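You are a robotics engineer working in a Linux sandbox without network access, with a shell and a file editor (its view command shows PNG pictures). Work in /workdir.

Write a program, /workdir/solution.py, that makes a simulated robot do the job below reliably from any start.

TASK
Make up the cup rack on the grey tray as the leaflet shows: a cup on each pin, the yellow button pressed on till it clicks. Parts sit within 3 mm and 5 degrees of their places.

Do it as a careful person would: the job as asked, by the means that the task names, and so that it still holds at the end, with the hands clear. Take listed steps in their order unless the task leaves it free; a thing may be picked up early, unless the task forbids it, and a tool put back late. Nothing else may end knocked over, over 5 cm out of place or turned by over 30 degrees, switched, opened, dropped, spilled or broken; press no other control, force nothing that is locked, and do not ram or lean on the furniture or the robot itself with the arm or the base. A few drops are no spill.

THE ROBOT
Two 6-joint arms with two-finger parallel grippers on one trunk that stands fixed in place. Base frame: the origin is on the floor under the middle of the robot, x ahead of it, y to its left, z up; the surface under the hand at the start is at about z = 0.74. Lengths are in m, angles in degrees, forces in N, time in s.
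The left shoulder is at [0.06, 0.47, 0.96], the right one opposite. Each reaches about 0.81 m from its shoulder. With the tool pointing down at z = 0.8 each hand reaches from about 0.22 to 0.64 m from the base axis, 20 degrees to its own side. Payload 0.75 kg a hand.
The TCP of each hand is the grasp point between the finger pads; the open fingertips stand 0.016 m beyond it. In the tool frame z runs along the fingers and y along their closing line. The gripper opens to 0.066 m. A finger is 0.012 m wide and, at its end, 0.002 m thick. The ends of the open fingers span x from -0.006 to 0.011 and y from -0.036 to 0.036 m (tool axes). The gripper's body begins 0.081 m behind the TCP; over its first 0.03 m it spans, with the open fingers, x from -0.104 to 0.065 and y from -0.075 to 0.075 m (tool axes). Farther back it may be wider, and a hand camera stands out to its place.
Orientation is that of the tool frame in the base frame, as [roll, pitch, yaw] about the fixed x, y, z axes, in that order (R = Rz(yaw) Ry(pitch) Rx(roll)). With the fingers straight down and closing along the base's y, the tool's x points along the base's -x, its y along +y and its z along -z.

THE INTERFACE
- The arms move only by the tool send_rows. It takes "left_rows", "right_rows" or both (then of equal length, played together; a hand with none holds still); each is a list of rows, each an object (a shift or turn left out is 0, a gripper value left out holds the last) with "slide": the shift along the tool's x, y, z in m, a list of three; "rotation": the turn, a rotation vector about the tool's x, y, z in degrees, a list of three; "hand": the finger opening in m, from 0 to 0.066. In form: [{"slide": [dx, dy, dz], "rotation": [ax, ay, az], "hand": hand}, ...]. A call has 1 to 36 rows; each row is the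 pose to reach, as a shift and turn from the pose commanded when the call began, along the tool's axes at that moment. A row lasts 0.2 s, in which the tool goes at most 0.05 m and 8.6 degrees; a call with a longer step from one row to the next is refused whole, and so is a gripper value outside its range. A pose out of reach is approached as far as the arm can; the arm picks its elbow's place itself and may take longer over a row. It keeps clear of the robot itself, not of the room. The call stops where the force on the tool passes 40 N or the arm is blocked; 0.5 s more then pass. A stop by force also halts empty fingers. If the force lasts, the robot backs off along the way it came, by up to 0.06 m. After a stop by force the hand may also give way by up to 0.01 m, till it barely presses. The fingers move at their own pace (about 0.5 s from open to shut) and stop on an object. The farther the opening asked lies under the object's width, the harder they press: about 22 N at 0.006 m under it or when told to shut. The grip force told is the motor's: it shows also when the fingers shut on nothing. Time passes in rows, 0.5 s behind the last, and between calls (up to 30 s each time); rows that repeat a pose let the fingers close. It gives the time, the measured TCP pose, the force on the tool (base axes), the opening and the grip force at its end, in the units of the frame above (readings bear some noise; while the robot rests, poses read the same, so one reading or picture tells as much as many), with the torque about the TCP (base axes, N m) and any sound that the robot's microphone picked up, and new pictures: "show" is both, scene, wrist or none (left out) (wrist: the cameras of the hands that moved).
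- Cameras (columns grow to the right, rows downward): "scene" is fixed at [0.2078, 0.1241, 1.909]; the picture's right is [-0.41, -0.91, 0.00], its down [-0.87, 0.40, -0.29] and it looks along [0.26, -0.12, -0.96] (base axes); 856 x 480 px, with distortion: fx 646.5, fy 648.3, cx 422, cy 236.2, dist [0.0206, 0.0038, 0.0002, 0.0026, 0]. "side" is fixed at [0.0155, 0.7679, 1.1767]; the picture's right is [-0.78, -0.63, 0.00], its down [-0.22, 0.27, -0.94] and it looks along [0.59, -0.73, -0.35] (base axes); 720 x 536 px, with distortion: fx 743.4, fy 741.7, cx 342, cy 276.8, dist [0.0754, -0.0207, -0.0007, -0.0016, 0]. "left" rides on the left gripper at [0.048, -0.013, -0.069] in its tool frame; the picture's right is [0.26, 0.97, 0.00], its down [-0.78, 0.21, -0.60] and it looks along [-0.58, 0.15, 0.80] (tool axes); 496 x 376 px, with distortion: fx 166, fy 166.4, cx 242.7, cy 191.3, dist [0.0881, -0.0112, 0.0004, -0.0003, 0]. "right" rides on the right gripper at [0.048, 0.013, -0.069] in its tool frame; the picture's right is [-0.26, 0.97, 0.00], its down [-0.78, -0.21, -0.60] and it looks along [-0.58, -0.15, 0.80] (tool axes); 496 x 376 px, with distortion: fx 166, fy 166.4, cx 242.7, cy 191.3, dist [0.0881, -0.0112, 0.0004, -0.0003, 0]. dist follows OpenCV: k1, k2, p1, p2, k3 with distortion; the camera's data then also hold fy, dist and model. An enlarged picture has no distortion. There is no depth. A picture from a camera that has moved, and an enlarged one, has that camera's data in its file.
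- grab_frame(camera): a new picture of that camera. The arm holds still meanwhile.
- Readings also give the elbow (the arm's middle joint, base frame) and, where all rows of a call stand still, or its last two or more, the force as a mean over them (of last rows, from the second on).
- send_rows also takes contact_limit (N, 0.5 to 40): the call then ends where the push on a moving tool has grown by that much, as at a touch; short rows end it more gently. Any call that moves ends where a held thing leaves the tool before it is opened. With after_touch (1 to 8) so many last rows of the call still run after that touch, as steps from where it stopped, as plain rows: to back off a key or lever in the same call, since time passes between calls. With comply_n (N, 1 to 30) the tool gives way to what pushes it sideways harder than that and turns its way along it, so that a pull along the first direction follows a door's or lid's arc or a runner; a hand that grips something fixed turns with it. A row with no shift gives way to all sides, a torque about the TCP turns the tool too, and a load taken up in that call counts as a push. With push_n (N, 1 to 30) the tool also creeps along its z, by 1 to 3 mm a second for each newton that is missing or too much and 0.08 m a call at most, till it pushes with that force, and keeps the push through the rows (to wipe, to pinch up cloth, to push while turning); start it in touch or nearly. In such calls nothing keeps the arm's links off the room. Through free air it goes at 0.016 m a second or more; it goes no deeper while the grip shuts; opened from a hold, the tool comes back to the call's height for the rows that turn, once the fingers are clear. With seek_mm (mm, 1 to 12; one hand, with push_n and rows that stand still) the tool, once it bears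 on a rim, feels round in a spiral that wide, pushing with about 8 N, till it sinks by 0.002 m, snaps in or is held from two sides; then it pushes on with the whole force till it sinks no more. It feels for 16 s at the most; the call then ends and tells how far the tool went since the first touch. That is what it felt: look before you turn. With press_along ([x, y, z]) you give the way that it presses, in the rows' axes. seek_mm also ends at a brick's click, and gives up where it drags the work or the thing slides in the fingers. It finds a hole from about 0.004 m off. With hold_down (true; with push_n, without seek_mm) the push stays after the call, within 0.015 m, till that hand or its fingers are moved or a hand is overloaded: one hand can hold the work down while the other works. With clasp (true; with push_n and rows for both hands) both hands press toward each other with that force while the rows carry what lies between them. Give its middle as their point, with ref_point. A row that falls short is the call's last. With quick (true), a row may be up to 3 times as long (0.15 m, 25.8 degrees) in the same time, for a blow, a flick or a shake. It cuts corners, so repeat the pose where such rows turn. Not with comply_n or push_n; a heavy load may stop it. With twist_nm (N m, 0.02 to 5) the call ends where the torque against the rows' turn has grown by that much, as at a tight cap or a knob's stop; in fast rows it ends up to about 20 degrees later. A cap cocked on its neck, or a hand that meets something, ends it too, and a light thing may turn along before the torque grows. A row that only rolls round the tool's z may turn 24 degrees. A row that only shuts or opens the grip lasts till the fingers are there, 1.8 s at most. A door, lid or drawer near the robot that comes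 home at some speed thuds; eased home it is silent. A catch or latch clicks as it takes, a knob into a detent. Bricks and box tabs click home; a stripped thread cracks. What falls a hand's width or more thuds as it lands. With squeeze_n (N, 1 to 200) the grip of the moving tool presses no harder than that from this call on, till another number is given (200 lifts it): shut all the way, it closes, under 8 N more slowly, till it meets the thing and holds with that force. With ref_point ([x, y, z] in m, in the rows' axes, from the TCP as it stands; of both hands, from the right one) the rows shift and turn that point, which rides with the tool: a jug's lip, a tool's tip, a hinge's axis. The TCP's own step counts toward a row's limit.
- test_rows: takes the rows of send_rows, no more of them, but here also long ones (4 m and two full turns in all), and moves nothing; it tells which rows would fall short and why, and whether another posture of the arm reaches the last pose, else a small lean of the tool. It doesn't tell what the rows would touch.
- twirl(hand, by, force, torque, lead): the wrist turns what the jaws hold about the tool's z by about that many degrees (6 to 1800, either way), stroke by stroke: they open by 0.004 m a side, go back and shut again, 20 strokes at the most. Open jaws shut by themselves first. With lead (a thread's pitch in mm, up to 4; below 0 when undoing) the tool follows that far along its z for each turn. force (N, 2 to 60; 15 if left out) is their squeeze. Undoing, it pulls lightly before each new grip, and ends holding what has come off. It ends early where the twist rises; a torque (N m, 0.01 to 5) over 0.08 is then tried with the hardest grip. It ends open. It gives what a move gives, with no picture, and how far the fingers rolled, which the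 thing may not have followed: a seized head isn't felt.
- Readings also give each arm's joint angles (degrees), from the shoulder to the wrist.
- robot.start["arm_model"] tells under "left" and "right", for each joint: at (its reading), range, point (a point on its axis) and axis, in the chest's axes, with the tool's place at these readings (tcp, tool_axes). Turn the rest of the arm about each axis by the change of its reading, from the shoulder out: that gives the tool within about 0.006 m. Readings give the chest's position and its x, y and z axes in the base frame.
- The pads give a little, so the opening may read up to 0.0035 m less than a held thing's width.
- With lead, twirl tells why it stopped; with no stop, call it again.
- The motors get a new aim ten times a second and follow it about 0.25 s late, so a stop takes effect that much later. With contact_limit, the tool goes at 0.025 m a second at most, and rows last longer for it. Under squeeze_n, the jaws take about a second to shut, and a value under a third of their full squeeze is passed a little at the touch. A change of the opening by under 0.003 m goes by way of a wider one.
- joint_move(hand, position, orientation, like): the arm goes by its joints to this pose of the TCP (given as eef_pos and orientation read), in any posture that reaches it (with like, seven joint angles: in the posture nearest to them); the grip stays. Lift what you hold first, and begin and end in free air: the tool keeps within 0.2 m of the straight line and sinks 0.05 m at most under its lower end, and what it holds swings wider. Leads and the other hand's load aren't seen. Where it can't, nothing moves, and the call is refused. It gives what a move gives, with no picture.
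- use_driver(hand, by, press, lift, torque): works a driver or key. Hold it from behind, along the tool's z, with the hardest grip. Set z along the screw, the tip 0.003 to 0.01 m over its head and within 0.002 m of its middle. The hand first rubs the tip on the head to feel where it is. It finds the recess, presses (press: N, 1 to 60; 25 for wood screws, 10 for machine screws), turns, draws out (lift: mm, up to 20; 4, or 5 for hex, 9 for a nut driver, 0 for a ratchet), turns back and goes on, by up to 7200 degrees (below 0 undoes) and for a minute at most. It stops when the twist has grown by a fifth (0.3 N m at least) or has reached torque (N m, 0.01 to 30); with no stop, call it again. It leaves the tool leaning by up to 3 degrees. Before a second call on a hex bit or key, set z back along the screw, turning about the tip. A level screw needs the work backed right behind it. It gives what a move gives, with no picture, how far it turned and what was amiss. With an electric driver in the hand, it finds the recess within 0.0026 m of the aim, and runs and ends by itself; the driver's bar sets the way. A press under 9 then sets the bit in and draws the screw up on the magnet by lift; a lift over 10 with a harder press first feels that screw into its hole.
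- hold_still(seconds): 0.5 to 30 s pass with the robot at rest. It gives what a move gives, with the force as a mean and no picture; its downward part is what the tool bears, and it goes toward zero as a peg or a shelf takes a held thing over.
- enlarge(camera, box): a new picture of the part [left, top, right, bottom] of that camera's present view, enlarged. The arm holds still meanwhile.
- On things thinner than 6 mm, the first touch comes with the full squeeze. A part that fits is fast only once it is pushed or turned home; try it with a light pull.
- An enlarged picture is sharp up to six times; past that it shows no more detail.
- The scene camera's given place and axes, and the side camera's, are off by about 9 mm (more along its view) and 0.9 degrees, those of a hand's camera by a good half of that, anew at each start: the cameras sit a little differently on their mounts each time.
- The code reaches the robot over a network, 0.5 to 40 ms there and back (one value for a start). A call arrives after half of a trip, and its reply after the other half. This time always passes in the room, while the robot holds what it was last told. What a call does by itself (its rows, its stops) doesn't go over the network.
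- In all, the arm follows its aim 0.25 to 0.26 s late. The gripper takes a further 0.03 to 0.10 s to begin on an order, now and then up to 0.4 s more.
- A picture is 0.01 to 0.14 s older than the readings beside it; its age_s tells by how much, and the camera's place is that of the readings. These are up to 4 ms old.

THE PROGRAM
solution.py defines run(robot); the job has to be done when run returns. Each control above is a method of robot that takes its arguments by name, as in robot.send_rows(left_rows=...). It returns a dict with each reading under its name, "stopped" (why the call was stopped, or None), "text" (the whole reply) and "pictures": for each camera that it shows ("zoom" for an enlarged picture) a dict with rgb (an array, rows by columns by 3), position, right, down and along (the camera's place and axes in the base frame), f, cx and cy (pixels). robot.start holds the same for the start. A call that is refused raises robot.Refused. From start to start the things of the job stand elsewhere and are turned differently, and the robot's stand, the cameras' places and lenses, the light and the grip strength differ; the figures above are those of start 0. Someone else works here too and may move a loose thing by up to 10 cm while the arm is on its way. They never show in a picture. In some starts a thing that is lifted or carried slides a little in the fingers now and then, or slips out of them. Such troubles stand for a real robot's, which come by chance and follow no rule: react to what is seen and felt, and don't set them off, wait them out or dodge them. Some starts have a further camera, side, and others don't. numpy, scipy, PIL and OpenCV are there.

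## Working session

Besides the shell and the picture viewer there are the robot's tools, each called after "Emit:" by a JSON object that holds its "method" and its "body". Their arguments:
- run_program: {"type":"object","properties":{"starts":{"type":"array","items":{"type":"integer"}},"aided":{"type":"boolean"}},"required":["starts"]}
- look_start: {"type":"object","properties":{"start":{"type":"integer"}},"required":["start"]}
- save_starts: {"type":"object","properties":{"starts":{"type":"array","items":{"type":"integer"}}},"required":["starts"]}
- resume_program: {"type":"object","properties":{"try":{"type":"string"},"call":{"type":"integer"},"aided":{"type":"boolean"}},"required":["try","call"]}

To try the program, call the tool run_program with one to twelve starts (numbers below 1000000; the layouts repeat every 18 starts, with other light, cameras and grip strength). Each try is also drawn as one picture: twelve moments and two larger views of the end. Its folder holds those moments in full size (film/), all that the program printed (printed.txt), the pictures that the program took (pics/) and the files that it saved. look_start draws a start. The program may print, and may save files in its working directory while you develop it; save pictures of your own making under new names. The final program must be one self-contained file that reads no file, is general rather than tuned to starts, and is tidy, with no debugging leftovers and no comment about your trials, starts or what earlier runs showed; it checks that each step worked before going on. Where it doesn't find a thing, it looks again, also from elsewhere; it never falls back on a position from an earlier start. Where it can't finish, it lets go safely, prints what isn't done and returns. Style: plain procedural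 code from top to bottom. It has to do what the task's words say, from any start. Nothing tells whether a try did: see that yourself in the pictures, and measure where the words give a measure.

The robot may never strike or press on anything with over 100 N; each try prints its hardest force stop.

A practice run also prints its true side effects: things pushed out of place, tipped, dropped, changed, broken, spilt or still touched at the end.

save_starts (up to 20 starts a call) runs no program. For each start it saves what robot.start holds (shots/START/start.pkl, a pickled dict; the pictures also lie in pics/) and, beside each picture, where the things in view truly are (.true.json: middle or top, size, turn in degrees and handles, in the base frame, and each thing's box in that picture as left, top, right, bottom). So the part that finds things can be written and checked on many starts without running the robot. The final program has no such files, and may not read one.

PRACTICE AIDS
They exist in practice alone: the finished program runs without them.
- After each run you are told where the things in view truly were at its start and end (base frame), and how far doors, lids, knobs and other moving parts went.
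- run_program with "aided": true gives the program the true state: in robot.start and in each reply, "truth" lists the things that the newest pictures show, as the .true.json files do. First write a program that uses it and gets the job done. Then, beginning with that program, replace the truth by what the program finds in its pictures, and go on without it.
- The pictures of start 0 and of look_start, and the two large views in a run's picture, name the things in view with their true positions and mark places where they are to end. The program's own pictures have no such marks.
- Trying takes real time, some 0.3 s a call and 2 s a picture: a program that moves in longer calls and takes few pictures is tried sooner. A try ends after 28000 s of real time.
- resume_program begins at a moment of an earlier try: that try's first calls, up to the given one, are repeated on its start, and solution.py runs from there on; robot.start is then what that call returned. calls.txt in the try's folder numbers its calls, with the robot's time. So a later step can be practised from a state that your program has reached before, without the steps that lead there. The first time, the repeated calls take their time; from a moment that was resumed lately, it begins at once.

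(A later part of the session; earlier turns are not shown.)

```bash
cd /workdir; wc -l src/*; cat src/b_shapes.py; cat dev/t37.py
```

```text
   85 src/a_geometry.py
  167 src/b_shapes.py
  332 src/c_fit.py
  243 src/d_arms.py
  103 src/e_look.py
  328 src/g_plan.py
  316 src/h_handle.py
  276 src/i_survey.py
  126 src/j_job.py
 1976 total
# ---------------------------------------------------------------- shapes
# A shape has solids (convex, they hide things and are kept clear of) and edges. A row of the
# edges holds: point, direction, the normals of the two faces that meet there, the direction
# of the brighter side (zero where that depends on the light), weight and sample spacing.

def solid(corners):
    corners = np.asarray(corners, float) * MM
    hull = ConvexHull(corners)
    middle = (corners.min(0) + corners.max(0)) / 2
    return {"planes": np.unique(hull.equations.round(6), axis=0), "corners": corners[hull.vertices],
            "middle": middle, "radius": length(corners - middle).max()}


def box(xs, ys, zs):
    return solid([(x, y, z) for x in xs for y in ys for z in zs])


def ring(count):
    angles = (np.arange(count) + 0.5) * 2 * np.pi / count
    return np.c_[np.cos(angles), np.sin(angles), np.zeros(count)]


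def drum(*profile):
    return solid(np.vstack([radius * ring(16) + z * UP for radius, z in profile]))


def edge_rows(points, *columns):
    count = len(points)
    return np.hstack([points] + [np.broadcast_to(column, (count, np.shape(column)[-1])) for column in columns])


def line(start, end, face, other=None, bright=(0, 0, 0), weight=1.0, spacing=3.0):
    start, end = np.array(start, float), np.array(end, float)
    count = max(2, round(length(end - start) / spacing))
    points = start + (np.arange(count)[:, None] + 0.5) / count * (end - start)
    return edge_rows(points * MM, unit(end - start), face, face if other is None else other, bright,
                     [weight], [length(end - start) / count * MM])


def circle(middle, radius, face=(0, 1), other=(0, 1), bright=(0, 0), weight=1.0, count=32):
    """A level circle; the faces and the brighter side are given as (outward, upward)."""
    out = ring(count)
    return edge_rows((np.array(middle) + radius * out) * MM, np.cross(UP, out),
                     *[unit(a * out + b * UP) for a, b in (face, other, bright)],
                     [weight], [2 * np.pi * radius / count * MM])


def block_edges(half_x, half_y, height, contrast, foot_weight):
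    rows = []
    for normal, along, reach, half in (((1, 0, 0), (0, 1, 0), half_x, half_y), ((0, 1, 0), (1, 0, 0), half_y, half_x)):
        for sign in (1, -1):
            out, run = sign * np.array(normal), half * np.array(along)
            top = out * reach + height * UP
            rows.append(line(top - run, top + run, UP, out, bright=-out if contrast > 0 else (0, 0, 0)))
            rows.append(line(out * reach - run, out * reach + run, out, bright=-contrast * (out - UP),
                             weight=foot_weight))
    for x in (1, -1):
        for y in (1, -1):
            rows.append(line((x * half_x, y * half_y, 0), (x * half_x, y * half_y, height), (x, 0, 0), (0, y, 0),
                             weight=0.5))
    return rows


def shape(solids, edges, flanks=()):
    """Flanks are the (radius, z, radius, z) of round faces, whose outlines depend on the view."""
    edges = np.vstack(list(edges) + [np.zeros((0, 17))])
    return {"solids": solids, "edges": edges[edges[:, 15] > 0], "flanks": flanks}


def tray_shape():
    solids = [box((-65, 65), (-185, 185), (0, 15.6))]
    edges = block_edges(64.5, 184.5, 15.5, 1, 0)
    edges = [rows * np.r_[np.ones(15), 0.5, 1] for rows in edges]
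    label = [(-60, -80, 16.3), (-44, -80, 16.3), (-44, 20, 16.3), (-60, 20, 16.3)]
    for start, end in zip(label, label[1:] + label[:1]):
        edges.append(line(start, end, UP, bright=np.cross(UP, unit(np.subtract(end, start))), spacing=2))
    for y in (1, -1):
        solids.append(box((-26, 26), (y * 100, y * 176), (16, 20)))
        solids.append(solid([(x, y * b, z) for x in (-26, 26)
                             for b, z in ((176, 16), (176, 42), (174, 42), (171, 38), (171, 16))]))
        edges.append(line((-26, y * 176, 42), (26, y * 176, 42), UP, (0, y, 0), spacing=2))
        for x in (1, -1):
            solids.append(solid([(x * a, y * b, z) for b in (100, 171)
                                 for a, z in ((26, 16), (26, 42), (24, 42), (21, 38), (21, 16))]))
            edges.append(line((x * 26, y * 100, 42), (x * 26, y * 171, 42), UP, (x, 0, 0), spacing=2))
            edges.append(line((x * 21, y * 100, 38), (x * 21, y * 171, 38), (-x, 0, 0), bright=UP, weight=0.5))
            for b in (100, 176):
                edges.append(line((x * 26, y * b, 17), (x * 26, y * b, 41), (x, 0, 0), (0, y * np.sign(b - 150), 0),
                                  spacing=2))
            edges.append(circle((x * 52.5, y * 172.5, 16.8), 1.7, bright=(1, 0), weight=2, count=8))
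    edges.append(circle((*STUD, 18), 9, weight=0.5))
    return shape(solids, edges)


def bar_shape():
    holes = [circle((0, y, 18), 6.4, bright=(1, 0)) for y in HOLES]
    return shape([box((-20, 20), (-170, 170), (0, 18))], block_edges(20, 170, 18, -1, 0.15) + holes)


def block_shape():
    return shape([box((-52, 52), (-82, 82), (0, 30))], block_edges(52, 82, 30, 1, 0.6))


def pin_shape():
    solids = [drum((6, 0), (6, 54)), drum((12.5, 17), (12.5, 23), (11.5, 24)), drum((15, 54), (15, 58)),
              drum((8, 58), (8, 131), (7, 139), (4.8, 143))]
    edges = [circle((0, 0, 131), 8, (1, 0), (1, 0), (0, -1), weight=2),
             circle((0, 0, 143), 4.8, (0, 1), (1, 0.55), count=16),
             circle((0, 0, 58), 15, (0, 1), (1, 0), count=48), circle((0, 0, 54), 15, (1, 0), (0, -1), count=48),
             circle((0, 0, 17), 12.5, (1, 0), (0, -1), count=40)]
    flanks = [(8, 60, 8, 130), (8, 131, 7, 139), (7, 139, 4.8, 143), (6, 26, 6, 46), (12.5, 17, 12.5, 23),
              (15, 54, 15, 58)]
    return shape(solids, edges, flanks)


def cup_shape():
    bands = [(20.5, 68.5, 19.9, 87.5), (21.2, 50, 20.8, 61), (21.9, 32.5, 21.6, 43), (23.1, 4, 22.8, 25)]
    edges = [circle((0, 0, 88), 19.7, (0, 1), (1, 0), count=48), circle((0, 0, 87.2), 9.9, bright=(1, 0), count=24),
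             circle((0, 0, 0.4), 20.8, (1, -0.2), (0, -1), count=48), circle((0, 0, 0), 11.5, (0, -1), (0, -1), count=24)]
    return shape([drum((19.8, 88), (22.5, 4), (20.8, 0))], edges, bands)


def button_shape():
    edges = [circle((0, 0, 0), 13, (1, 0), (0, -1), count=40), circle((0, 0, 15.7), 11.6, count=40),
             circle((0, 0, 14), 13, (-1, 0.5), (-1, 0.5), count=40),
             circle((0, 0, 0), 4.8, (0, -1), (0, -1), weight=2.5, count=16)]
    return shape([drum((13, 0), (13, 14), (11.5, 16))], edges, [(13, 1, 13, 14)])


def leaflet_shape():
    corners = np.array([(0, -210, 1), (0, 210, 1), (142, 210, 262), (142, -210, 262)])
    face = np.array([-0.87, 0, 0.5])
    edges = [line(start, end, face, bright=np.cross(unit(end - start), face), weight=0.3 if start[0] + end[0] > 200 else 1,
                  spacing=8) for start, end in zip(corners, np.roll(corners, -1, 0))]
    return shape([solid([*corners, (170, -210, 0), (170, 210, 0)])], edges)


def finger_shape(side):
    """One finger in the tool's axes, with the plane of its pad at y = 0."""
    def section(back, front, inner, outer, z):
        return [(x, side * y, z) for x in (back, front) for y in (inner, outer)]
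    knuckle = section(-22.4, 23.2, 6.2, 27.7, -50)
    edges = [line((8.3, side * 2.8, 16), (17.8, side * 18.8, -26), (1, 0, 0), bright=(0, side, 0), spacing=1),
             line((-1.5, side * 0.9, 16), (-15, side * 4.3, -26), (0, -side, 0), bright=(-1, 0, 0), spacing=1),
             line((-1.5, side * 0.9, 16), (8.3, side * 0.9, 16), (0, -side, 0), bright=UP, spacing=0.5)]
    return shape([solid(section(-1.5, 8.3, 0.9, 2.8, 16) + knuckle), solid(knuckle + section(-22, 22, 8, 30, -80))],
                 edges)


def palm_shape(side):
    return shape([box((-21, 21), (-78, 78), (-110, -79)), box((-32, 32), (-78, 78), (-112, -102)),
                  box((-42, 22), (-25, 25), (-215, -110)), box((-125, -40), (-30, 30), (-152, -103)),
                  box((20, 68), (-13 * side - 13, -13 * side + 13), (-101, -75))], [])


HOLES = (-140, -70, 0, 70, 140)
STUD = (-46.2, 105)
ROUND = ("button", "pin", "cup")
SOCKETS = ((30, -60), (30, 0), (30, 60), (-30, -30), (-30, 30))
SHAPES = {"tray": tray_shape(), "bar": bar_shape(), "block": block_shape(), "pin": pin_shape(),
          "cup": cup_shape(), "button": button_shape(), "finger+": finger_shape(1), "finger-": finger_shape(-1),
          "left": palm_shape(1), "right": palm_shape(-1), "leaflet": leaflet_shape(),
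          "forearm": shape([box((-21, 21), (-52, 30), (-105, 18)), box((-20, 20), (-24, 24), (-260, -105))], []),
          "full rack": shape([box((-22, 22), (-162, 162), (38, 167))], []),
          "stand": shape([box((-300, 180), (-620, 620), (0, 100))], [])}


from dbg import *
g=load('z'); globals().update({k:v for k,v in g.items() if k!='__name__'})
def go(run,k,name):
    V,names,free,a,kw=replay(g,run,k,True); close=V[0]
    if name=='cup':
        name=min(named('cup'),key=lambda n: length(project(close,carry(inverse(where(close['camera'])),where(n)[:3,3][None]))[0]-close['size']/2))
    place=np.r_[middle_of(name)[:2,3],TABLE]+(0.005,-0.008,0); print(run,k,name,'tilt %.0f az %.0f'%(tilt(where(name)),heading(where(name)[:3,2]))); attach(name,None,NOWHERE)
    rough=sorted([try_pose(close,name,s,False) for s in rough_poses(close,name,place)],key=lambda e:-e[0])
    print('   ',' | '.join('%.2f>%.2f t%.0f az%.0f'%(s,r[0],tilt(r[1]),heading(r[1][:3,2])) for s,f in rough[:9] for r in [try_pose(close,name,f,True)]))
go('045_start217',7,'button'); go('045_start217',15,'button'); go('045_start217',7,'cup'); go('039_start118',174,'cup 2'); go('038_start123',2,'cup 3')
```

```bash
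cd /workdir; cat src/a_geometry.py src/c_fit.py
```

```text
"""Makes up the cup rack: bar into the tray, button onto its stud, five pins, five cups.

Every part is found by fitting the edges of its shape to the pictures. Lengths are in metres
and angles in degrees, but the shapes of the parts are written down in millimetres.
"""
from collections import Counter
from operator import itemgetter

import cv2
import numpy as np
from scipy.linalg import block_diag
from scipy.spatial import ConvexHull
from scipy.spatial.transform import Rotation

MM = 0.001
TABLE = 0.74
UP = np.array([0.0, 0.0, 1.0])
HANDS = ("left", "right")
RANDOM = np.random.default_rng(0)


# ---------------------------------------------------------------- poses

def pose(place=(0, 0, 0), axes=np.eye(3)):
    """A 4 x 4 pose, or a stack of them."""
    out = np.zeros(np.broadcast_shapes(np.shape(place)[:-1], np.shape(axes)[:-2]) + (4, 4))
    out[..., :3, :3], out[..., :3, 3], out[..., 3, 3] = axes, place, 1
    return out


def turn(order, *angles):
    angles = np.stack(np.broadcast_arrays(*angles), -1)
    turns = Rotation.from_euler(order, angles.reshape(-1, len(order)), degrees=True)
    return turns.as_matrix().reshape(angles.shape[:-1] + (3, 3))


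def inverse(frame):
    return np.linalg.inv(frame)


def carry(frame, points):
    """Points of a frame in the frame's parent; a stack of frames gives a stack of point sets."""
    place = frame[:3, 3] if frame.ndim == 2 else frame[..., None, :3, 3]
    return np.asarray(points) @ frame[..., :3, :3].swapaxes(-1, -2) + place


def shifted(frame, shift):
    return pose(frame[..., :3, 3] + shift, frame[..., :3, :3])


def raised(frame, height):
    return shifted(frame, height * UP)


def twist(step):
    """The pose for a shift and a rotation vector in radians."""
    axes = Rotation.from_rotvec(step[..., 3:].reshape(-1, 3)).as_matrix()
    return pose(step[..., :3], axes.reshape(step.shape[:-1] + (3, 3)))


def untwist(frame):
    turns = Rotation.from_matrix(frame[..., :3, :3].reshape(-1, 3, 3)).as_rotvec()
    return np.concatenate([frame[..., :3, 3], turns.reshape(frame.shape[:-2] + (3,))], -1)


def length(vectors):
    return np.linalg.norm(vectors, axis=-1)


def unit(vectors):
    return vectors / (length(vectors)[..., None] + 1e-12)


def tilt(frame):
    return np.degrees(np.arccos(np.clip(frame[2, 2], -1, 1)))


def heading(vector):
    return np.degrees(np.arctan2(vector[1], vector[0]))


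def wrapped(angle):
    return (angle + 180) % 360 - 180


# ---------------------------------------------------------------- fitting shapes to pictures
# BODIES holds everything that has a pose: parts, hands, fingers and cameras. A body's pose
# is given in the frame of its parent, or in the room's if it has none.

BODIES = {}


def add_body(name, kind, frame, parent=None):
    BODIES[name] = {"kind": kind, "pose": frame, "parent": parent}


def lineage(name):
    return [] if name is None else [name] + lineage(BODIES[name]["parent"])


def where(name):
    body = BODIES[name]
    return body["pose"] if body["parent"] is None else where(body["parent"]) @ body["pose"]


def attach(name, parent, frame=None):
    """Lets a body ride on another, from the pose in the room that it has or is given."""
    frame = where(name) if frame is None else frame
    BODIES[name].update(parent=parent, pose=frame if parent is None else inverse(where(parent)) @ frame)


def poses_of(names):
    return {name: BODIES[name]["pose"] for name in names}


def set_poses(poses):
    for name, frame in poses.items():
        BODIES[name]["pose"] = frame


def with_riders(name):
    return [other for other in BODIES if name in lineage(other)]


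def named(kind):
    return [name for name, body in BODIES.items() if body["kind"] == kind]


def camera_pose(picture):
    left, _, right = np.linalg.svd(np.c_[picture["right"], picture["down"], picture["along"]])
    return pose(picture["position"], left @ right)


def make_view(picture, camera):
    """A picture made ready for fitting; camera names the body that took it."""
    image = cv2.GaussianBlur(picture["rgb"].astype(np.float32), (0, 0), 0.7)
    image *= 110 / max(np.percentile(image, 80), 25)
    return {"image": image, "camera": camera, "size": np.array(image.shape[1::-1]),
            "f": np.array([picture["f"], picture.get("fy", picture["f"])]),
            "centre": np.array([picture["cx"], picture["cy"]]), "dist": picture.get("dist", np.zeros(5))}


def project(view, points):
    """Pixels of points given in the camera's frame; far outside for those that it cannot see."""
    flat = points[..., :2] / np.maximum(points[..., 2:], 1e-4)
    x, y = flat[..., 0], flat[..., 1]
    r2 = np.minimum(x * x + y * y, 4.0)
    k1, k2, p1, p2, k3 = view["dist"]
    bent = flat * (1 + r2 * (k1 + r2 * (k2 + r2 * k3)))[..., None]
    bent += np.stack([2 * p1 * x * y + p2 * (r2 + 2 * x * x), p1 * (r2 + 2 * y * y) + 2 * p2 * x * y], -1) \
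        * (r2 < 4.0)[..., None]
    return np.clip(bent * view["f"] + view["centre"], -9999, 9999)


def in_picture(view, pixels, border=3):
    return ((pixels > border) & (pixels < view["size"] - 1 - border)).all(-1)


def colours(image, pixels):
    flat = pixels.reshape(-1, 2).astype(np.float32)
    flat = np.vstack([flat, np.zeros((-len(flat) % 512, 2), np.float32)]).reshape(-1, 512, 2)
    found = cv2.remap(image, flat, None, cv2.INTER_LINEAR, borderMode=cv2.BORDER_REPLICATE)
    return found.reshape(-1, *image.shape[2:])[:pixels.size // 2].reshape(pixels.shape[:-1] + image.shape[2:])


def edges_seen_from(kind, eye):
    """The edges of a shape that face an eye, outlines included, in the shape's frame."""
    form = SHAPES[kind]
    rows = [form["edges"]]
    reach = max(length(eye[:2]), 1e-6)
    for r0, z0, r1, z1 in form["flanks"]:
        slope = (r0 - r1) / (z1 - z0)
        cosine = (r0 * MM - slope * (eye[2] - z0 * MM)) / reach
        if abs(cosine) < 0.95:
            for sign in (1, -1):
                angle = np.arctan2(eye[1], eye[0]) + sign * np.arccos(cosine)
                out = np.array([np.cos(angle), np.sin(angle), 0])
                rows.append(line(r0 * out + z0 * UP, r1 * out + z1 * UP, unit(eye), spacing=2))
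    rows = np.vstack(rows)
    toward = unit(eye - rows[:, :3])
    return rows[np.maximum((toward * rows[:, 6:9]).sum(1), (toward * rows[:, 9:12]).sum(1)) > 0.08]


def hidden(camera, points, owner):
    """Which points of the room lie behind some body, or within a hair of the outline of another."""
    out = np.zeros(len(points), bool)
    eye = where(camera)[:3, 3]
    for name, body in BODIES.items():
        if body["kind"] not in SHAPES or name == BODIES[camera]["parent"]:
            continue
        into = inverse(where(name))
        start = carry(into, eye)
        rays = carry(into, points) - start
        span = length(rays)
        grow = -0.4 * MM if name == owner else 1.5 * MM if name[:4] in ("left", "righ") else 0.3 * MM
        short = 1 - (0 if name == owner else 2.5 * MM) / span
        for part in SHAPES[body["kind"]]["solids"]:
            along = np.clip(rays @ (part["middle"] - start) / span ** 2, 0, 1)
            near = np.flatnonzero(~out & (length(start + along[:, None] * rays - part["middle"])
                                          < part["radius"] + 2 * MM))
            if len(near) == 0:
                continue
            planes = part["planes"]
            rate = rays[near] @ planes[:, :3].T
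            rate[rate == 0] = 1e-12
            cross = (grow - planes[:, 3] - planes[:, :3] @ start) / rate
            enter = np.where(rate < 0, cross, 0).max(1)
            leave = np.where(rate > 0, cross, 1).min(1)
            out[near] = enter < np.minimum(leave, short[near])
    return out


def samples(view, name):
    """The edge rows of a body that a view should show, thinned to one in about three pixels."""
    frame, camera = where(name), where(view["camera"])
    rows = edges_seen_from(BODIES[name]["kind"], carry(inverse(frame), camera[:3, 3]))
    into = inverse(camera) @ frame
    pixels = project(view, carry(into, rows[:, :3]))
    apart = length(project(view, carry(into, rows[:, :3] + rows[:, 3:6] * rows[:, 16:])) - pixels)
    stride = np.clip(np.floor(3 / (apart + 1e-6)), 1, 4)
    rows[:, 15] *= np.minimum(apart * stride / 3, 1.5)
    rows = rows[in_picture(view, pixels) & (np.arange(len(rows)) % stride == 0)]
    return rows[~hidden(view["camera"], carry(frame, rows[:, :3]), name)]


def in_image(view, into, rows):
    """Camera points, pixels, unit normals and the side that should be brighter, for edge rows."""
    points = carry(into, rows[:, :3])
    pixels = project(view, points)
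    along = unit(project(view, points + 2e-4 * rows[:, 3:6] @ into[:3, :3].T) - pixels)
    normals = np.c_[-along[:, 1], along[:, 0]]
    brighter = project(view, points + 2e-4 * rows[:, 12:15] @ into[:3, :3].T) - pixels
    return points, pixels, normals, np.sign((brighter * normals).sum(1))


def find_edges(view, pixels, normals, signs, reach):
    """How far along each normal the likeliest edge lies, and how clear it is (0 to 1)."""
    count = int(np.ceil(reach * 1.5)) + 2
    steps = np.arange(-count, count + 1)
    along = np.c_[normals[:, 1], -normals[:, 0]]
    grid = pixels[:, None] + steps[:, None] * normals[:, None]
    profile = sum(colours(view["image"], grid + side * along[:, None]) for side in (-1, 0, 1)) / 3
    slope = (profile[:, 2:] - profile[:, :-2]) / 2
    strength = length(slope) / np.sqrt(3) * np.sqrt(60 / (profile[:, 1:-1].mean(2) + 10))
    inner = strength[:, 1:-1]
    peak = (inner >= strength[:, :-2]) & (inner > strength[:, 2:])
    peak &= slope[:, 1:-1].sum(2) * signs[:, None] >= 0
    clear = np.clip(inner - 0.7, 0, None)
    clear = peak * clear / (clear + 2.5)
    best = (clear * np.exp(-0.5 * (steps[2:-2] / reach) ** 2)).argmax(1)
    index = np.arange(len(best))
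    before, at, after = (strength[index, best + k] for k in range(3))
    offset = steps[2:-2][best] + np.clip(0.5 * (before - after) / np.minimum(before - 2 * at + after, -1e-6), -1, 1)
    return offset, clear[index, best] * in_picture(view, pixels + offset[:, None] * normals, 2)


def slack(shift, angle):
    """How far a pose may be off, as a covariance: mm and degrees, one figure or one for each axis."""
    return np.diag((np.r_[np.broadcast_to(shift, 3) * MM, np.radians(np.broadcast_to(angle, 3))] + 1e-6) ** 2)


def slack_about(name, frame, spread):
    """A body's slack, where it is known for shifts and turns in another frame of the room."""
    local = inverse(frame) @ where(name)
    back = local[:3, :3].T
    change = np.block([[back, back @ np.cross(np.eye(3), local[:3, 3]).T], [np.zeros((3, 3)), back]])
    return change @ spread @ change.T


def edge_terms(view, name, rows, target, normals, free):
    """The pixel errors of a body's edges and how they change with the poses of the free bodies."""
    camera = where(view["camera"])
    room = carry(where(name), rows[:, :3])
    points = carry(inverse(camera), room)
    pull = normals * view["f"] / points[:, 2:]
    pull = np.c_[pull, -(pull * points[:, :2]).sum(1) / points[:, 2]] @ camera[:3, :3].T
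    jacobian = np.zeros((len(rows), 6 * len(free)))
    for k, body in enumerate(free):
        sign = (body in lineage(name)) - (body in lineage(view["camera"]))
        if sign:
            frame = where(body)
            jacobian[:, 6 * k:6 * k + 6] = sign * np.c_[pull @ frame[:3, :3],
                                                        np.cross(room - frame[:3, 3], pull) @ frame[:3, :3]]
    return ((project(view, points) - target) * normals).sum(1), jacobian


def fit(views, names, free, reaches=(4, 3, 2, 1.5, 1.5), anchors=None):
    """Moves the free bodies, within their slack, till the edges of the named ones match the views.

    Gives for each named body the weight of its edges that should show and the share that was found,
    and the slack that remains for the first free body.
    """
    anchors = {name: (anchors or {}).get(name, BODIES[name]["pose"]) for name in free}
    hessian = stiffness = np.linalg.inv(block_diag(*free.values())) if free else np.eye(6)
    for number, reach in enumerate(reaches):
        if number % 3 == 0:
            sets = [(view, name, samples(view, name)) for view in views for name in names]
            sets = [entry for entry in sets if len(entry[2])]
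        found = []
        for view, name, rows in sets:
            _, pixels, normals, signs = in_image(view, inverse(where(view["camera"])) @ where(name), rows)
            offset, clear = find_edges(view, pixels, normals, signs, reach)
            found.append((view, name, rows, pixels + offset[:, None] * normals, normals, clear))
        for _ in range(2 if free else 0):
            hessian = stiffness.copy()
            gradient = stiffness @ np.concatenate([untwist(inverse(anchors[n]) @ BODIES[n]["pose"]) for n in free])
            for view, name, rows, target, normals, clear in found:
                error, jacobian = edge_terms(view, name, rows, target, normals, free)
                weight = 0.5 * rows[:, 15] * clear / (1 + (error / (0.6 * reach)) ** 2) ** 2 / max(0.5 * reach, 1)
                hessian += jacobian.T @ (jacobian * weight[:, None])
                gradient += jacobian.T @ (weight * error)
            for name, step in zip(free, np.linalg.solve(hessian, -gradient).reshape(-1, 6)):
                BODIES[name]["pose"] = BODIES[name]["pose"] @ twist(step)
    totals = {name: np.zeros(2) for name in names}
    for view, name, rows, target, normals, clear in found:
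        error = edge_terms(view, name, rows, target, normals, {})[0]
        totals[name] += rows[:, 15].sum(), rows[:, 15] @ (np.minimum(2 * clear, 1) * np.exp(-(error / 1.3) ** 2))
    matches = {name: (shown, matched / max(shown, 1e-6)) for name, (shown, matched) in totals.items()}
    return matches, np.linalg.inv(hessian)[:6, :6]


def overall(matches):
    shown, share = np.reshape(list(matches.values()), (-1, 2)).T
    return np.sqrt(shown) @ share / (np.sqrt(shown).sum() + 0.2)


def edge_maps(view, blur):
    """For each of twelve directions, how near a clear edge lies that brightens that way."""
    if ("maps", blur) not in view:
        image = view["image"]
        across, down = (cv2.Sobel(image, -1, *order, scale=1 / 8) for order in ((1, 0), (0, 1)))
        size = np.sqrt((across ** 2 + down ** 2).mean(2) * 60 / (image.mean(2) + 10))
        angle = np.arctan2(down.sum(2), across.sum(2))
        clear = np.clip(size - 0.9, 0, None)
        clear = clear / (clear + 2.5) * (size / (cv2.dilate(size, np.ones((3, 3))) + 1e-6)) ** 2
        disc = cv2.getStructuringElement(cv2.MORPH_ELLIPSE, (2 * blur - 1, 2 * blur - 1))
        maps = np.array([cv2.GaussianBlur(cv2.dilate(clear * np.clip(np.cos(angle - k * np.pi / 6), 0, 1) ** 8, disc),
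                                          (0, 0), 0.5 * blur) for k in range(12)], np.float32)
        view["maps", blur] = np.concatenate([maps, np.maximum(maps, np.roll(maps, 6, 0))])
    return view["maps", blur]


def edge_scores(view, pixels, normals, signs, weights, blur):
    """The mean edge match of each set of pixels; the last axis but one runs along a set."""
    normals = normals * np.where(signs < 0, -1, 1)[..., None]
    layer = np.round(np.arctan2(normals[..., 1], normals[..., 0]) * 6 / np.pi).astype(int) % 12 + 12 * (signs == 0)
    spots = np.clip(np.round(pixels).astype(int), 0, view["size"] - 1)
    match = edge_maps(view, blur)[layer, spots[..., 1], spots[..., 0]] * in_picture(view, pixels, 1)
    return (match * weights).sum(-1) / weights.sum(-1)


def search(view, names, body, spread, count, tries):
    """The likeliest distinct poses of a body that may be off by the given slack."""
    camera, frame = inverse(where(view["camera"])), where(body)
    sets = [(name, samples(view, name)) for name in names]
    seen = [in_image(view, camera @ where(name), rows) + (rows[:, 15],) for name, rows in sets if len(rows)]
    if not seen:
        return []
    columns = [np.concatenate(column) for column in zip(*seen)]
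    points, first, normals, signs, weights = (column[::len(column) // 200 + 1] for column in columns)
    root = np.linalg.cholesky(spread).T

    def rate(steps, blur):
        moves = twist(steps @ root)
        moves = camera @ frame @ (inverse(moves) if body in lineage(view["camera"]) else moves) @ inverse(camera @ frame)
        pixels = project(view, carry(moves.astype(np.float32), points.astype(np.float32)))
        return edge_scores(view, pixels, normals, signs, weights, blur) - 0.002 * (steps ** 2).sum(1), pixels

    shift = np.median(length(rate(RANDOM.normal(size=(30, 6)), 2)[1] - first))
    blur = 2 if shift < 7 else 4
    steps = RANDOM.normal(size=(tries, 6)) * RANDOM.choice((0.6, 1, 1.5), (tries, 1))
    scores, pixels = map(np.concatenate, zip(*[rate(part, blur) for part in np.array_split(steps, tries // 1000 + 1)]))
    seeds = []
    for _ in range(3 * count):
        top = scores.argmax()
        step = steps[top]
        scores[length(pixels[:, ::8] - pixels[top, ::8]).mean(1) < 1.5 * blur] = -1
        for size, sharp in ((0.4, blur), (0.2, 2), (0.1, 2)):
            near = step + np.vstack([np.zeros(6), size * RANDOM.normal(size=(120, 6))])
            rating, spots = rate(near, sharp)
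            step = near[rating.argmax()]
        seeds.append((rating.max(), step, spots[rating.argmax()]))
    best = []
    for _, step, spots in sorted(seeds, key=lambda seed: -seed[0]):
        if all(length(spots - other).mean() > 2 for _, other in best):
            best.append((BODIES[body]["pose"] @ twist(step @ root), spots))
    return [frame for frame, _ in best[:count]]


def locate(views, names, free, enough=0.7, count=2, tries=2000, stray=None):
    """Like fit, but where that matches poorly, the first free body and a stray one are sought farther off."""
    anchors = poses_of(free)
    first = next(iter(free))
    strays = [name for name in names if stray in free and stray in lineage(name)]

    def attempt(poses):
        set_poses(poses)
        matches, left = fit(views, names, free, anchors=anchors)
        steps = {name: untwist(inverse(anchors[name]) @ BODIES[name]["pose"]) for name in (first, stray) if name in free}
        cost = sum(0.002 * step @ np.linalg.solve(free[name], step) for name, step in steps.items())
        return {"rating": overall(matches) - cost, "matches": matches, "left": left, "poses": poses_of(free)}

    def seek(body, shown, poses):
        set_poses(poses)
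        return [attempt({**poses, body: seed}) for seed in search(views[0], shown, body, free[body], count, tries)]

    results = [attempt(anchors)]
    if results[0]["rating"] < enough:
        results += seek(first, names, anchors)
    if strays and overall({name: max(results, key=itemgetter("rating"))["matches"][name] for name in strays}) < 0.7:
        results.sort(key=lambda result: -overall({n: m for n, m in result["matches"].items() if n not in strays}))
        results += seek(stray, strays, {**results[0]["poses"], stray: anchors[stray]})
    best = max(results, key=itemgetter("rating"))
    set_poses(best["poses"])
    return best["matches"], best["left"]
```

```bash
cd /workdir; cat src/d_arms.py src/e_look.py
```

```text
# ---------------------------------------------------------------- the arms
# A hand is not quite where it is read. For each arm a Kalman filter learns, from the hand's own
# pictures, 24 numbers: the room's shift, six joint offsets, the hand's shift, and a local rest.
# The joints also trail their aims, by a learnt amount that depends on the way that they last moved.

SHOULDER = {"left": np.array([0.06, 0.47, 0.96]), "right": np.array([0.06, -0.47, 0.96])}
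UPPER_ARM, FOREARM, HAND_LENGTH, CRANK = 0.30594, 0.3, 0.1997, 11.31
LOWEST = np.array([-150, -75, 23, -150, 12, -165])
HIGHEST = np.array([150, 67.5, 165, 150, 121, 165])
MIRROR = np.array([-1, 1, 1, -1, 1, -1])
LAG = np.array([0, 0.55, 0, 0, 0.22, 0])
PLAY = np.array([0.22, 0.75, 0.33, 0.15, 0.22, 0.3])
GIVE = np.array([1.3, 0.23, 0.3, 1.6, 1.8, 3.0])
MIDDLE = pose((0.5, 0, TABLE))
LOCAL = slack(1.5, 0.35)
OPEN = 0.066
READING = {}
SOUNDS = []
ARMS = {}


def arm_chain(hand, joints):
    """The elbow, the wrist and the tool's pose for joint angles."""
    swing, lift, bend, *wrist_angles = np.moveaxis(joints, -1, 0)
    elbow = SHOULDER[hand] + UPPER_ARM * turn("ZY", swing, lift + CRANK)[..., 2]
    forearm = turn("ZY", swing, lift + bend)
    wrist = elbow + FOREARM * forearm[..., 2]
    axes = forearm @ turn("ZYZ", *wrist_angles)
    return elbow, wrist, pose(wrist + HAND_LENGTH * axes[..., 2], axes)


def arm_joints(hand, frame):
    """The joint angles for a tool's pose; beyond reach the elbow comes out straight."""
    wrist = frame[..., :3, 3] - HAND_LENGTH * frame[..., :3, 2] - SHOULDER[hand]
    swing = np.degrees(np.arctan2(wrist[..., 1], wrist[..., 0]))
    bend = np.arccos(np.clip((length(wrist) ** 2 - UPPER_ARM ** 2 - FOREARM ** 2) / (2 * UPPER_ARM * FOREARM), -1, 1))
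    upper = np.degrees(np.arctan2(length(wrist[..., :2]), wrist[..., 2])
                       - np.arctan2(FOREARM * np.sin(bend), UPPER_ARM + FOREARM * np.cos(bend)))
    rest = turn("ZY", swing, upper + np.degrees(bend)).swapaxes(-1, -2) @ frame[..., :3, :3]
    wrist_angles = np.degrees([np.arctan2(rest[..., 1, 2], rest[..., 0, 2]), np.arccos(np.clip(rest[..., 2, 2], -1, 1)),
                               np.arctan2(rest[..., 2, 1], -rest[..., 2, 0])])
    return np.stack([swing, upper - CRANK, np.degrees(bend) + CRANK, *wrist_angles], -1)


def error_parts(errors):
    return (MIDDLE @ twist(errors[..., :6]) @ inverse(MIDDLE), errors[..., 6:12],
            twist(errors[..., 12:18] + errors[..., 18:]))


def true_pose(hand, joints, errors=None):
    room, offsets, mount = error_parts(ARMS[hand]["errors"] if errors is None else errors)
    return room @ arm_chain(hand, joints + offsets)[2] @ mount


def joints_for(hand, frame):
    """What the joints have to read for the hand to be truly at a pose."""
    room, offsets, mount = error_parts(ARMS[hand]["errors"])
    return arm_joints(hand, inverse(room) @ frame @ inverse(mount)) - offsets


def leeway(hand, joints):
    """How many degrees the joints are from the nearest limit, or from a stretched elbow."""
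    room = np.minimum(joints - LOWEST, HIGHEST - joints).min(-1)
    return np.minimum(room, joints[..., 2] + ARMS[hand]["errors"][8] - LOWEST[2])


def sensitivity(hand, joints):
    """How the hand's pose changes with each of the 24 errors."""
    moved = true_pose(hand, joints, ARMS[hand]["errors"] + 1e-4 * np.eye(24))
    return untwist(inverse(true_pose(hand, joints)) @ moved).T / 1e-4


def hand_slack(hand, doubt):
    rates = sensitivity(hand, ARMS[hand]["joints"])
    return rates @ doubt @ rates.T


def learn(hand, seen, left):
    """Takes in that the hand was seen at a pose, with that slack left."""
    arm = ARMS[hand]
    before = hand_slack(hand, arm["doubt"])
    gain = arm["doubt"] @ sensitivity(hand, arm["joints"]).T @ np.linalg.inv(before)
    for _ in range(3):
        arm["errors"] = arm["errors"] + gain @ untwist(inverse(true_pose(hand, arm["joints"])) @ seen)
    arm["doubt"] = arm["doubt"] - gain @ (before - left) @ gain.T
    BODIES[hand]["pose"] = true_pose(hand, arm["joints"])


def loosen(hand, share):
    """Forgets a share of the local error, as the arm moves on or its load changes."""
    arm = ARMS[hand]
    keep = np.r_[np.ones(18), np.full(6, 1 - share)]
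    arm["errors"] = arm["errors"] * keep
    arm["doubt"] = arm["doubt"] * np.outer(keep, keep) + block_diag(np.zeros((18, 18)), (1 - (1 - share) ** 2) * LOCAL)


def read_pose(hand):
    return pose(READING[hand + "_eef_pos"], turn("xyz", *READING[hand + "_orientation"]))


def read_joints(hand):
    """The joint angles. They follow more finely from the tool's pose, unless the elbow is nearly straight."""
    coarse = np.delete(READING[hand + "_joint angles"], 2) * (MIRROR if hand == "left" else 1)
    return coarse if coarse[2] < 21 else arm_joints(hand, read_pose(hand))


def take(reply):
    """Notes the readings of a reply."""
    READING.update(reply)
    SOUNDS.extend(word for word in str(reply.get("heard")).replace(",", " ").split() if word in ("snap", "click", "pop"))
    for hand, arm in ARMS.items():
        joints = read_joints(hand)
        loosen(hand, 1 - np.exp(-np.abs(joints - arm["joints"]).max() / 25))
        arm["joints"] = joints
        BODIES[hand]["pose"] = true_pose(hand, joints)
        for finger, side in (("+", 1), ("-", -1)):
            BODIES[hand + finger]["pose"] = pose((0, side * READING[hand + "_grip_width"] / 2, 0))
    return reply


def set_up_arms(robot):
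    READING.update(robot.start)
    for hand in HANDS:
        frame = read_pose(hand)
        ARMS[hand] = {"joints": arm_joints(hand, frame), "aim": frame, "errors": np.zeros(24), "holds": None, "bears": 0,
                      "lag": LAG, "way": np.zeros(6), "aim known": False, "camera found": False,
                      "doubt": block_diag(slack((12, 12, 3), (0.3, 0.3, 0.8)), np.diag([1, 4, 6, 9, 9, 9]),
                                          slack(1.5, 0.6), LOCAL)}
        add_body(hand, hand, frame)
        add_body(hand + " camera", None, inverse(frame) @ camera_pose(robot.start["pictures"][hand]), hand)
        for finger in "+-":
            add_body(hand + finger, "finger" + finger, pose(), hand)
        rates = sensitivity(hand, np.array([0, 30, 70, 0, 60, 0]))[:3] * (np.arange(24) // 6 == 1)
        doubt = ARMS[hand]["doubt"]
        doubt -= doubt @ rates.T @ np.linalg.solve(rates @ doubt @ rates.T + (9 * MM) ** 2 * np.eye(3), rates @ doubt)
        ARMS[hand]["first doubt"] = doubt
    take(robot.start)


def sag(hand, joints):
    """How far the joints give way under the weight that the hand is to bear; below zero it presses down."""
    heights = arm_chain(hand, joints + 0.01 * np.eye(7, 6))[2][:, 2, 3]
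    return GIVE * ARMS[hand]["bears"] * (heights[6] - heights[:6]) / np.radians(0.01)


def aim_for(hand, joints, way):
    """What the joints have to aim at to come to rest at some angles, each moving its own way."""
    give = sag(hand, joints)
    return joints - ARMS[hand]["lag"] + way * (PLAY + 0.33 * np.abs(give)) - 1.1 * give


def standing_aim(hand):
    """The aim that keeps the arm where it is."""
    ARMS[hand]["way"] = np.eye(6)[1]
    return arm_chain(hand, aim_for(hand, ARMS[hand]["joints"], ARMS[hand]["way"]))[2]


def renew_aim(robot, hand):
    """Rows count from the arm's last aim, which can't be read; so where it isn't known, it is given outright."""
    ARMS[hand]["lag"] = LAG
    aim = standing_aim(hand)
    angles = Rotation.from_matrix(aim[:3, :3]).as_euler("xyz", degrees=True)
    try:
        reply = take(robot.joint_move(hand=hand, position=aim[:3, 3].tolist(), orientation=angles.tolist(),
                                      like=READING[hand + "_joint angles"]))
    except robot.Refused:
        return
    ARMS[hand].update({"aim": aim, "aim known": not reply["stopped"]})


def send(robot, hand, aims, width=None, **options):
    """Plays the aims as rows; tells whether they all ran."""
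    arm = ARMS[hand]
    for first in range(0, len(aims), 36):
        part = aims[first:first + 36]
        rows = [{"slide": step[:3].tolist(), "rotation": np.degrees(step[3:]).tolist()}
                for step in untwist(inverse(arm["aim"]) @ part)]
        if width is not None:
            rows = [dict(row, hand=float(np.clip(width, 0, OPEN))) for row in rows]
        reply = take(robot.send_rows(**{hand + "_rows": rows}, **options))
        arm["aim"] = part[-1]
        if reply["stopped"] or "out of reach" in reply["text"]:
            arm.update({"aim": standing_aim(hand), "aim known": False})
            return False
    return True


def follow(robot, hand, path, pace=0.04, width=None, free=True, **options):
    """Goes through a list of joint angles; `free` says that the hand ends in free air.

    A shoulder stalls if it is to lift a heavy load fast, so it is given only a small angle a row then.
    """
    arm = ARMS[hand]
    climb, pace = (0.5, min(pace, 0.025)) if arm["bears"] > 1 else (2.5, pace)
    here, way, aims = arm["joints"], arm["way"], [arm_joints(hand, arm["aim"])]
    for joints in path:
        way_before, way = way, np.where(np.abs(joints - here) > 0.04, np.sign(joints - here), way)
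        for stop, stride in [(here, 0.03)] * bool((way != way_before)[1:3].any()) + [(joints, pace)]:
            goal = aim_for(hand, stop, way)
            ends = arm_chain(hand, np.linspace(aims[-1], goal, 21))[2]
            sizes = untwist(inverse(ends[:-1]) @ ends[1:])
            count = 20 * max(length(sizes[:, :3]).max() / stride, length(sizes[:, 3:]).max() / min(0.13, 4 * stride))
            count = max(count, (aims[-1][1] - goal[1]) / climb)
            aims += list(np.linspace(aims[-1], goal, int(count) + 2)[1:])
        here = joints
    if pace > 0.02:
        rows = len(aims) - 1 - min(len(aims) - 1, 2) * np.array([0.68, 0.44, 0.26, 0.13, 0.05, 0])
        aims[max(len(aims) - 2, 1):] = np.transpose([np.interp(rows, range(len(aims)), a) for a in np.transpose(aims)])
    before = arm["joints"]
    if not send(robot, hand, arm_chain(hand, np.array(aims[1:] + [goal]))[2], width, **options):
        return False
    arm["way"] = way
    short = arm["joints"] - here
    if arm["bears"] > 3 and short[1] > 0.9:
        arm["way"] = np.r_[way[0], 0, way[2:]]
        send(robot, hand, arm_chain(hand, np.linspace(goal, aim_for(hand, arm["joints"], arm["way"]), 5)[1:])[2])
        return False
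    if free:
        arm["lag"] = arm["lag"] + np.where(np.abs(arm["joints"] - before) > 0.3, 0.7, 0.5) * short
    return True


def straight(hand, start, goal, spacing):
    """Joint angles along the straight line between two poses of the hand."""
    step = untwist(inverse(start) @ goal)
    count = int(max(length(step[:3]) / spacing, length(step[3:]) / 0.07)) + 1
    return joints_for(hand, start @ twist(np.linspace(0, 1, count + 1)[1:, None] * step))


def glide(robot, hand, goal, pace=0.015, **options):
    return follow(robot, hand, straight(hand, where(hand), goal, max(0.8 * pace, 0.008)), pace, **options)


def set_grip(robot, hand, width, **options):
    send(robot, hand, np.array([ARMS[hand]["aim"]] * 2), width, **options)
    return READING[hand + "_grip_width"]


def tool_axes(azimuth, lean, roll=0):
    """The fingers point down, leaning toward the azimuth, with the camera underneath."""
    return turn("ZXY", azimuth, roll, 180 - np.asarray(lean))


# ---------------------------------------------------------------- looking with a hand's camera

NOWHERE = pose((0, 0, -9))


def zoomed(robot, camera, view, points, least=2.0, most=3.0):
    """An enlarged view of the part of a view in which the given points of the room lie."""
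    pixels = project(view, carry(inverse(where(view["camera"])), points))
    pixels = np.clip(pixels, 0, view["size"])
    half = view["size"] / np.clip((view["size"] / (np.ptp(pixels, axis=0) + 16)).min(), least, most) / 2
    middle = np.clip((pixels.min(0) + pixels.max(0)) / 2, half, view["size"] - half)
    corners = [int(round(value)) for value in (*(middle - half), *(middle + half))]
    return make_view(take(robot.enlarge(camera=camera, box=corners))["pictures"]["zoom"], view["camera"])


def hand_views(robot, hand, points=None):
    views = [make_view(take(robot.grab_frame(camera=hand))["pictures"][hand], hand + " camera")]
    if points is not None:
        views.append(zoomed(robot, hand, views[0], points))
    return views


def fit_camera_to_fingers(view, hand):
    """Finds how the camera sits on the hand from the outline of the open fingers."""
    fingers = [hand + "+", hand + "-"]
    view = dict(view, image=np.maximum(view["image"], np.percentile(view["image"], 24, axis=(0, 1)).astype(np.float32)))
    return overall(locate([view], fingers, {hand + " camera": slack(4.5, 0.4)}, 0.93, 4, 10000)[0])


def lost(name):
    """A thing whose place isn't known is kept far under the floor."""
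    return where(name)[2, 3] < 0


def standing():
    """The things whose place is known, that are not part of the robot and not in a hand."""
    return [name for name in BODIES if BODIES[name]["kind"] in SHAPES and lineage(name)[-1] not in HANDS and not lost(name)]


def fallen(name):
    return BODIES[name]["kind"] in ROUND and tilt(where(name)) > 20


def on_its_side(name):
    return fallen(name) and tilt(where(name)) < 160


def middle_of(name):
    """The frame in the middle of a round part: z along its axis, y level."""
    frame = where(name)
    return pose(carry(frame, PARTS[BODIES[name]["kind"]]["top"] / 2 * MM * UP),
                turn("ZY", heading(frame[:3, 2]), tilt(frame)))


def looseness(name, give):
    """The slack of a thing that may have shifted by so many mm; a part on its side may also have swung or tipped."""
    if on_its_side(name):
        return slack_about(name, middle_of(name), slack((0.3 * give, give, give), (give, 0.5 * give, 0)))
    return slack((give, give, 0), (0, 0, 0.35 * give * (BODIES[name]["kind"] not in ROUND)))


def in_sight(view):
    """The parts that a view should show well enough to go by, each with the slack that it has."""
    slacks = {}
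    for name in standing():
        if name not in ("leaflet", "stand") and samples(view, name)[:, 15].sum() > 6:
            slacks[name] = looseness(name, 0.3 if BODIES[name]["parent"] else 0.8 if name == "tray" else 1.5)
    return slacks


def sight(hand, views, stray=None, spread=None):
    """Finds the hand's true pose among the things around it; a stray one may be off by `spread`.

    Gives how well each thing matched, or nothing where the hand wasn't found.
    """
    arm, slacks = ARMS[hand], in_sight(views[0])
    if sum(samples(view, name)[:, 15].sum() for view in views for name in slacks) < 60:
        return {}
    before = poses_of([hand, *slacks])
    if stray in slacks:
        slacks[stray] = spread
    best = {"rating": 0.53}
    for doubt in (arm["doubt"], arm["doubt"] + arm["first doubt"]):
        if best["rating"] > 0.6:
            break
        free = {hand: hand_slack(hand, doubt) + slack(0.3, 0.08), **slacks}
        wide = np.trace(free[hand][:3, :3]) > (9 * MM) ** 2
        matches, left = locate(views, list(slacks), free, *((0.85, 4, 16000) if wide else (0.7, 2, 3000)), stray)
        worst = min(matches, key=lambda name: matches[name][1] - 0.3 * (name == stray))
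        rest = {name: match for name, match in matches.items() if name != worst}
        rating = max(overall(matches), (overall(rest) - 0.08) * (sum(shown for shown, _ in rest.values()) > 60))
        if rating - 0.08 * wide > best["rating"]:
            best = {"rating": rating - 0.08 * wide, "doubt": doubt, "left": left, "matches": matches,
                    "poses": poses_of(name for name in before if name != worst or matches[name][1] > 0.45)}
        set_poses(before)
    if "poses" not in best:
        return {}
    set_poses(best["poses"])
    arm["doubt"] = best["doubt"]
    learn(hand, where(hand), best["left"] + slack(0.2, 0.05))
    return best["matches"]
```

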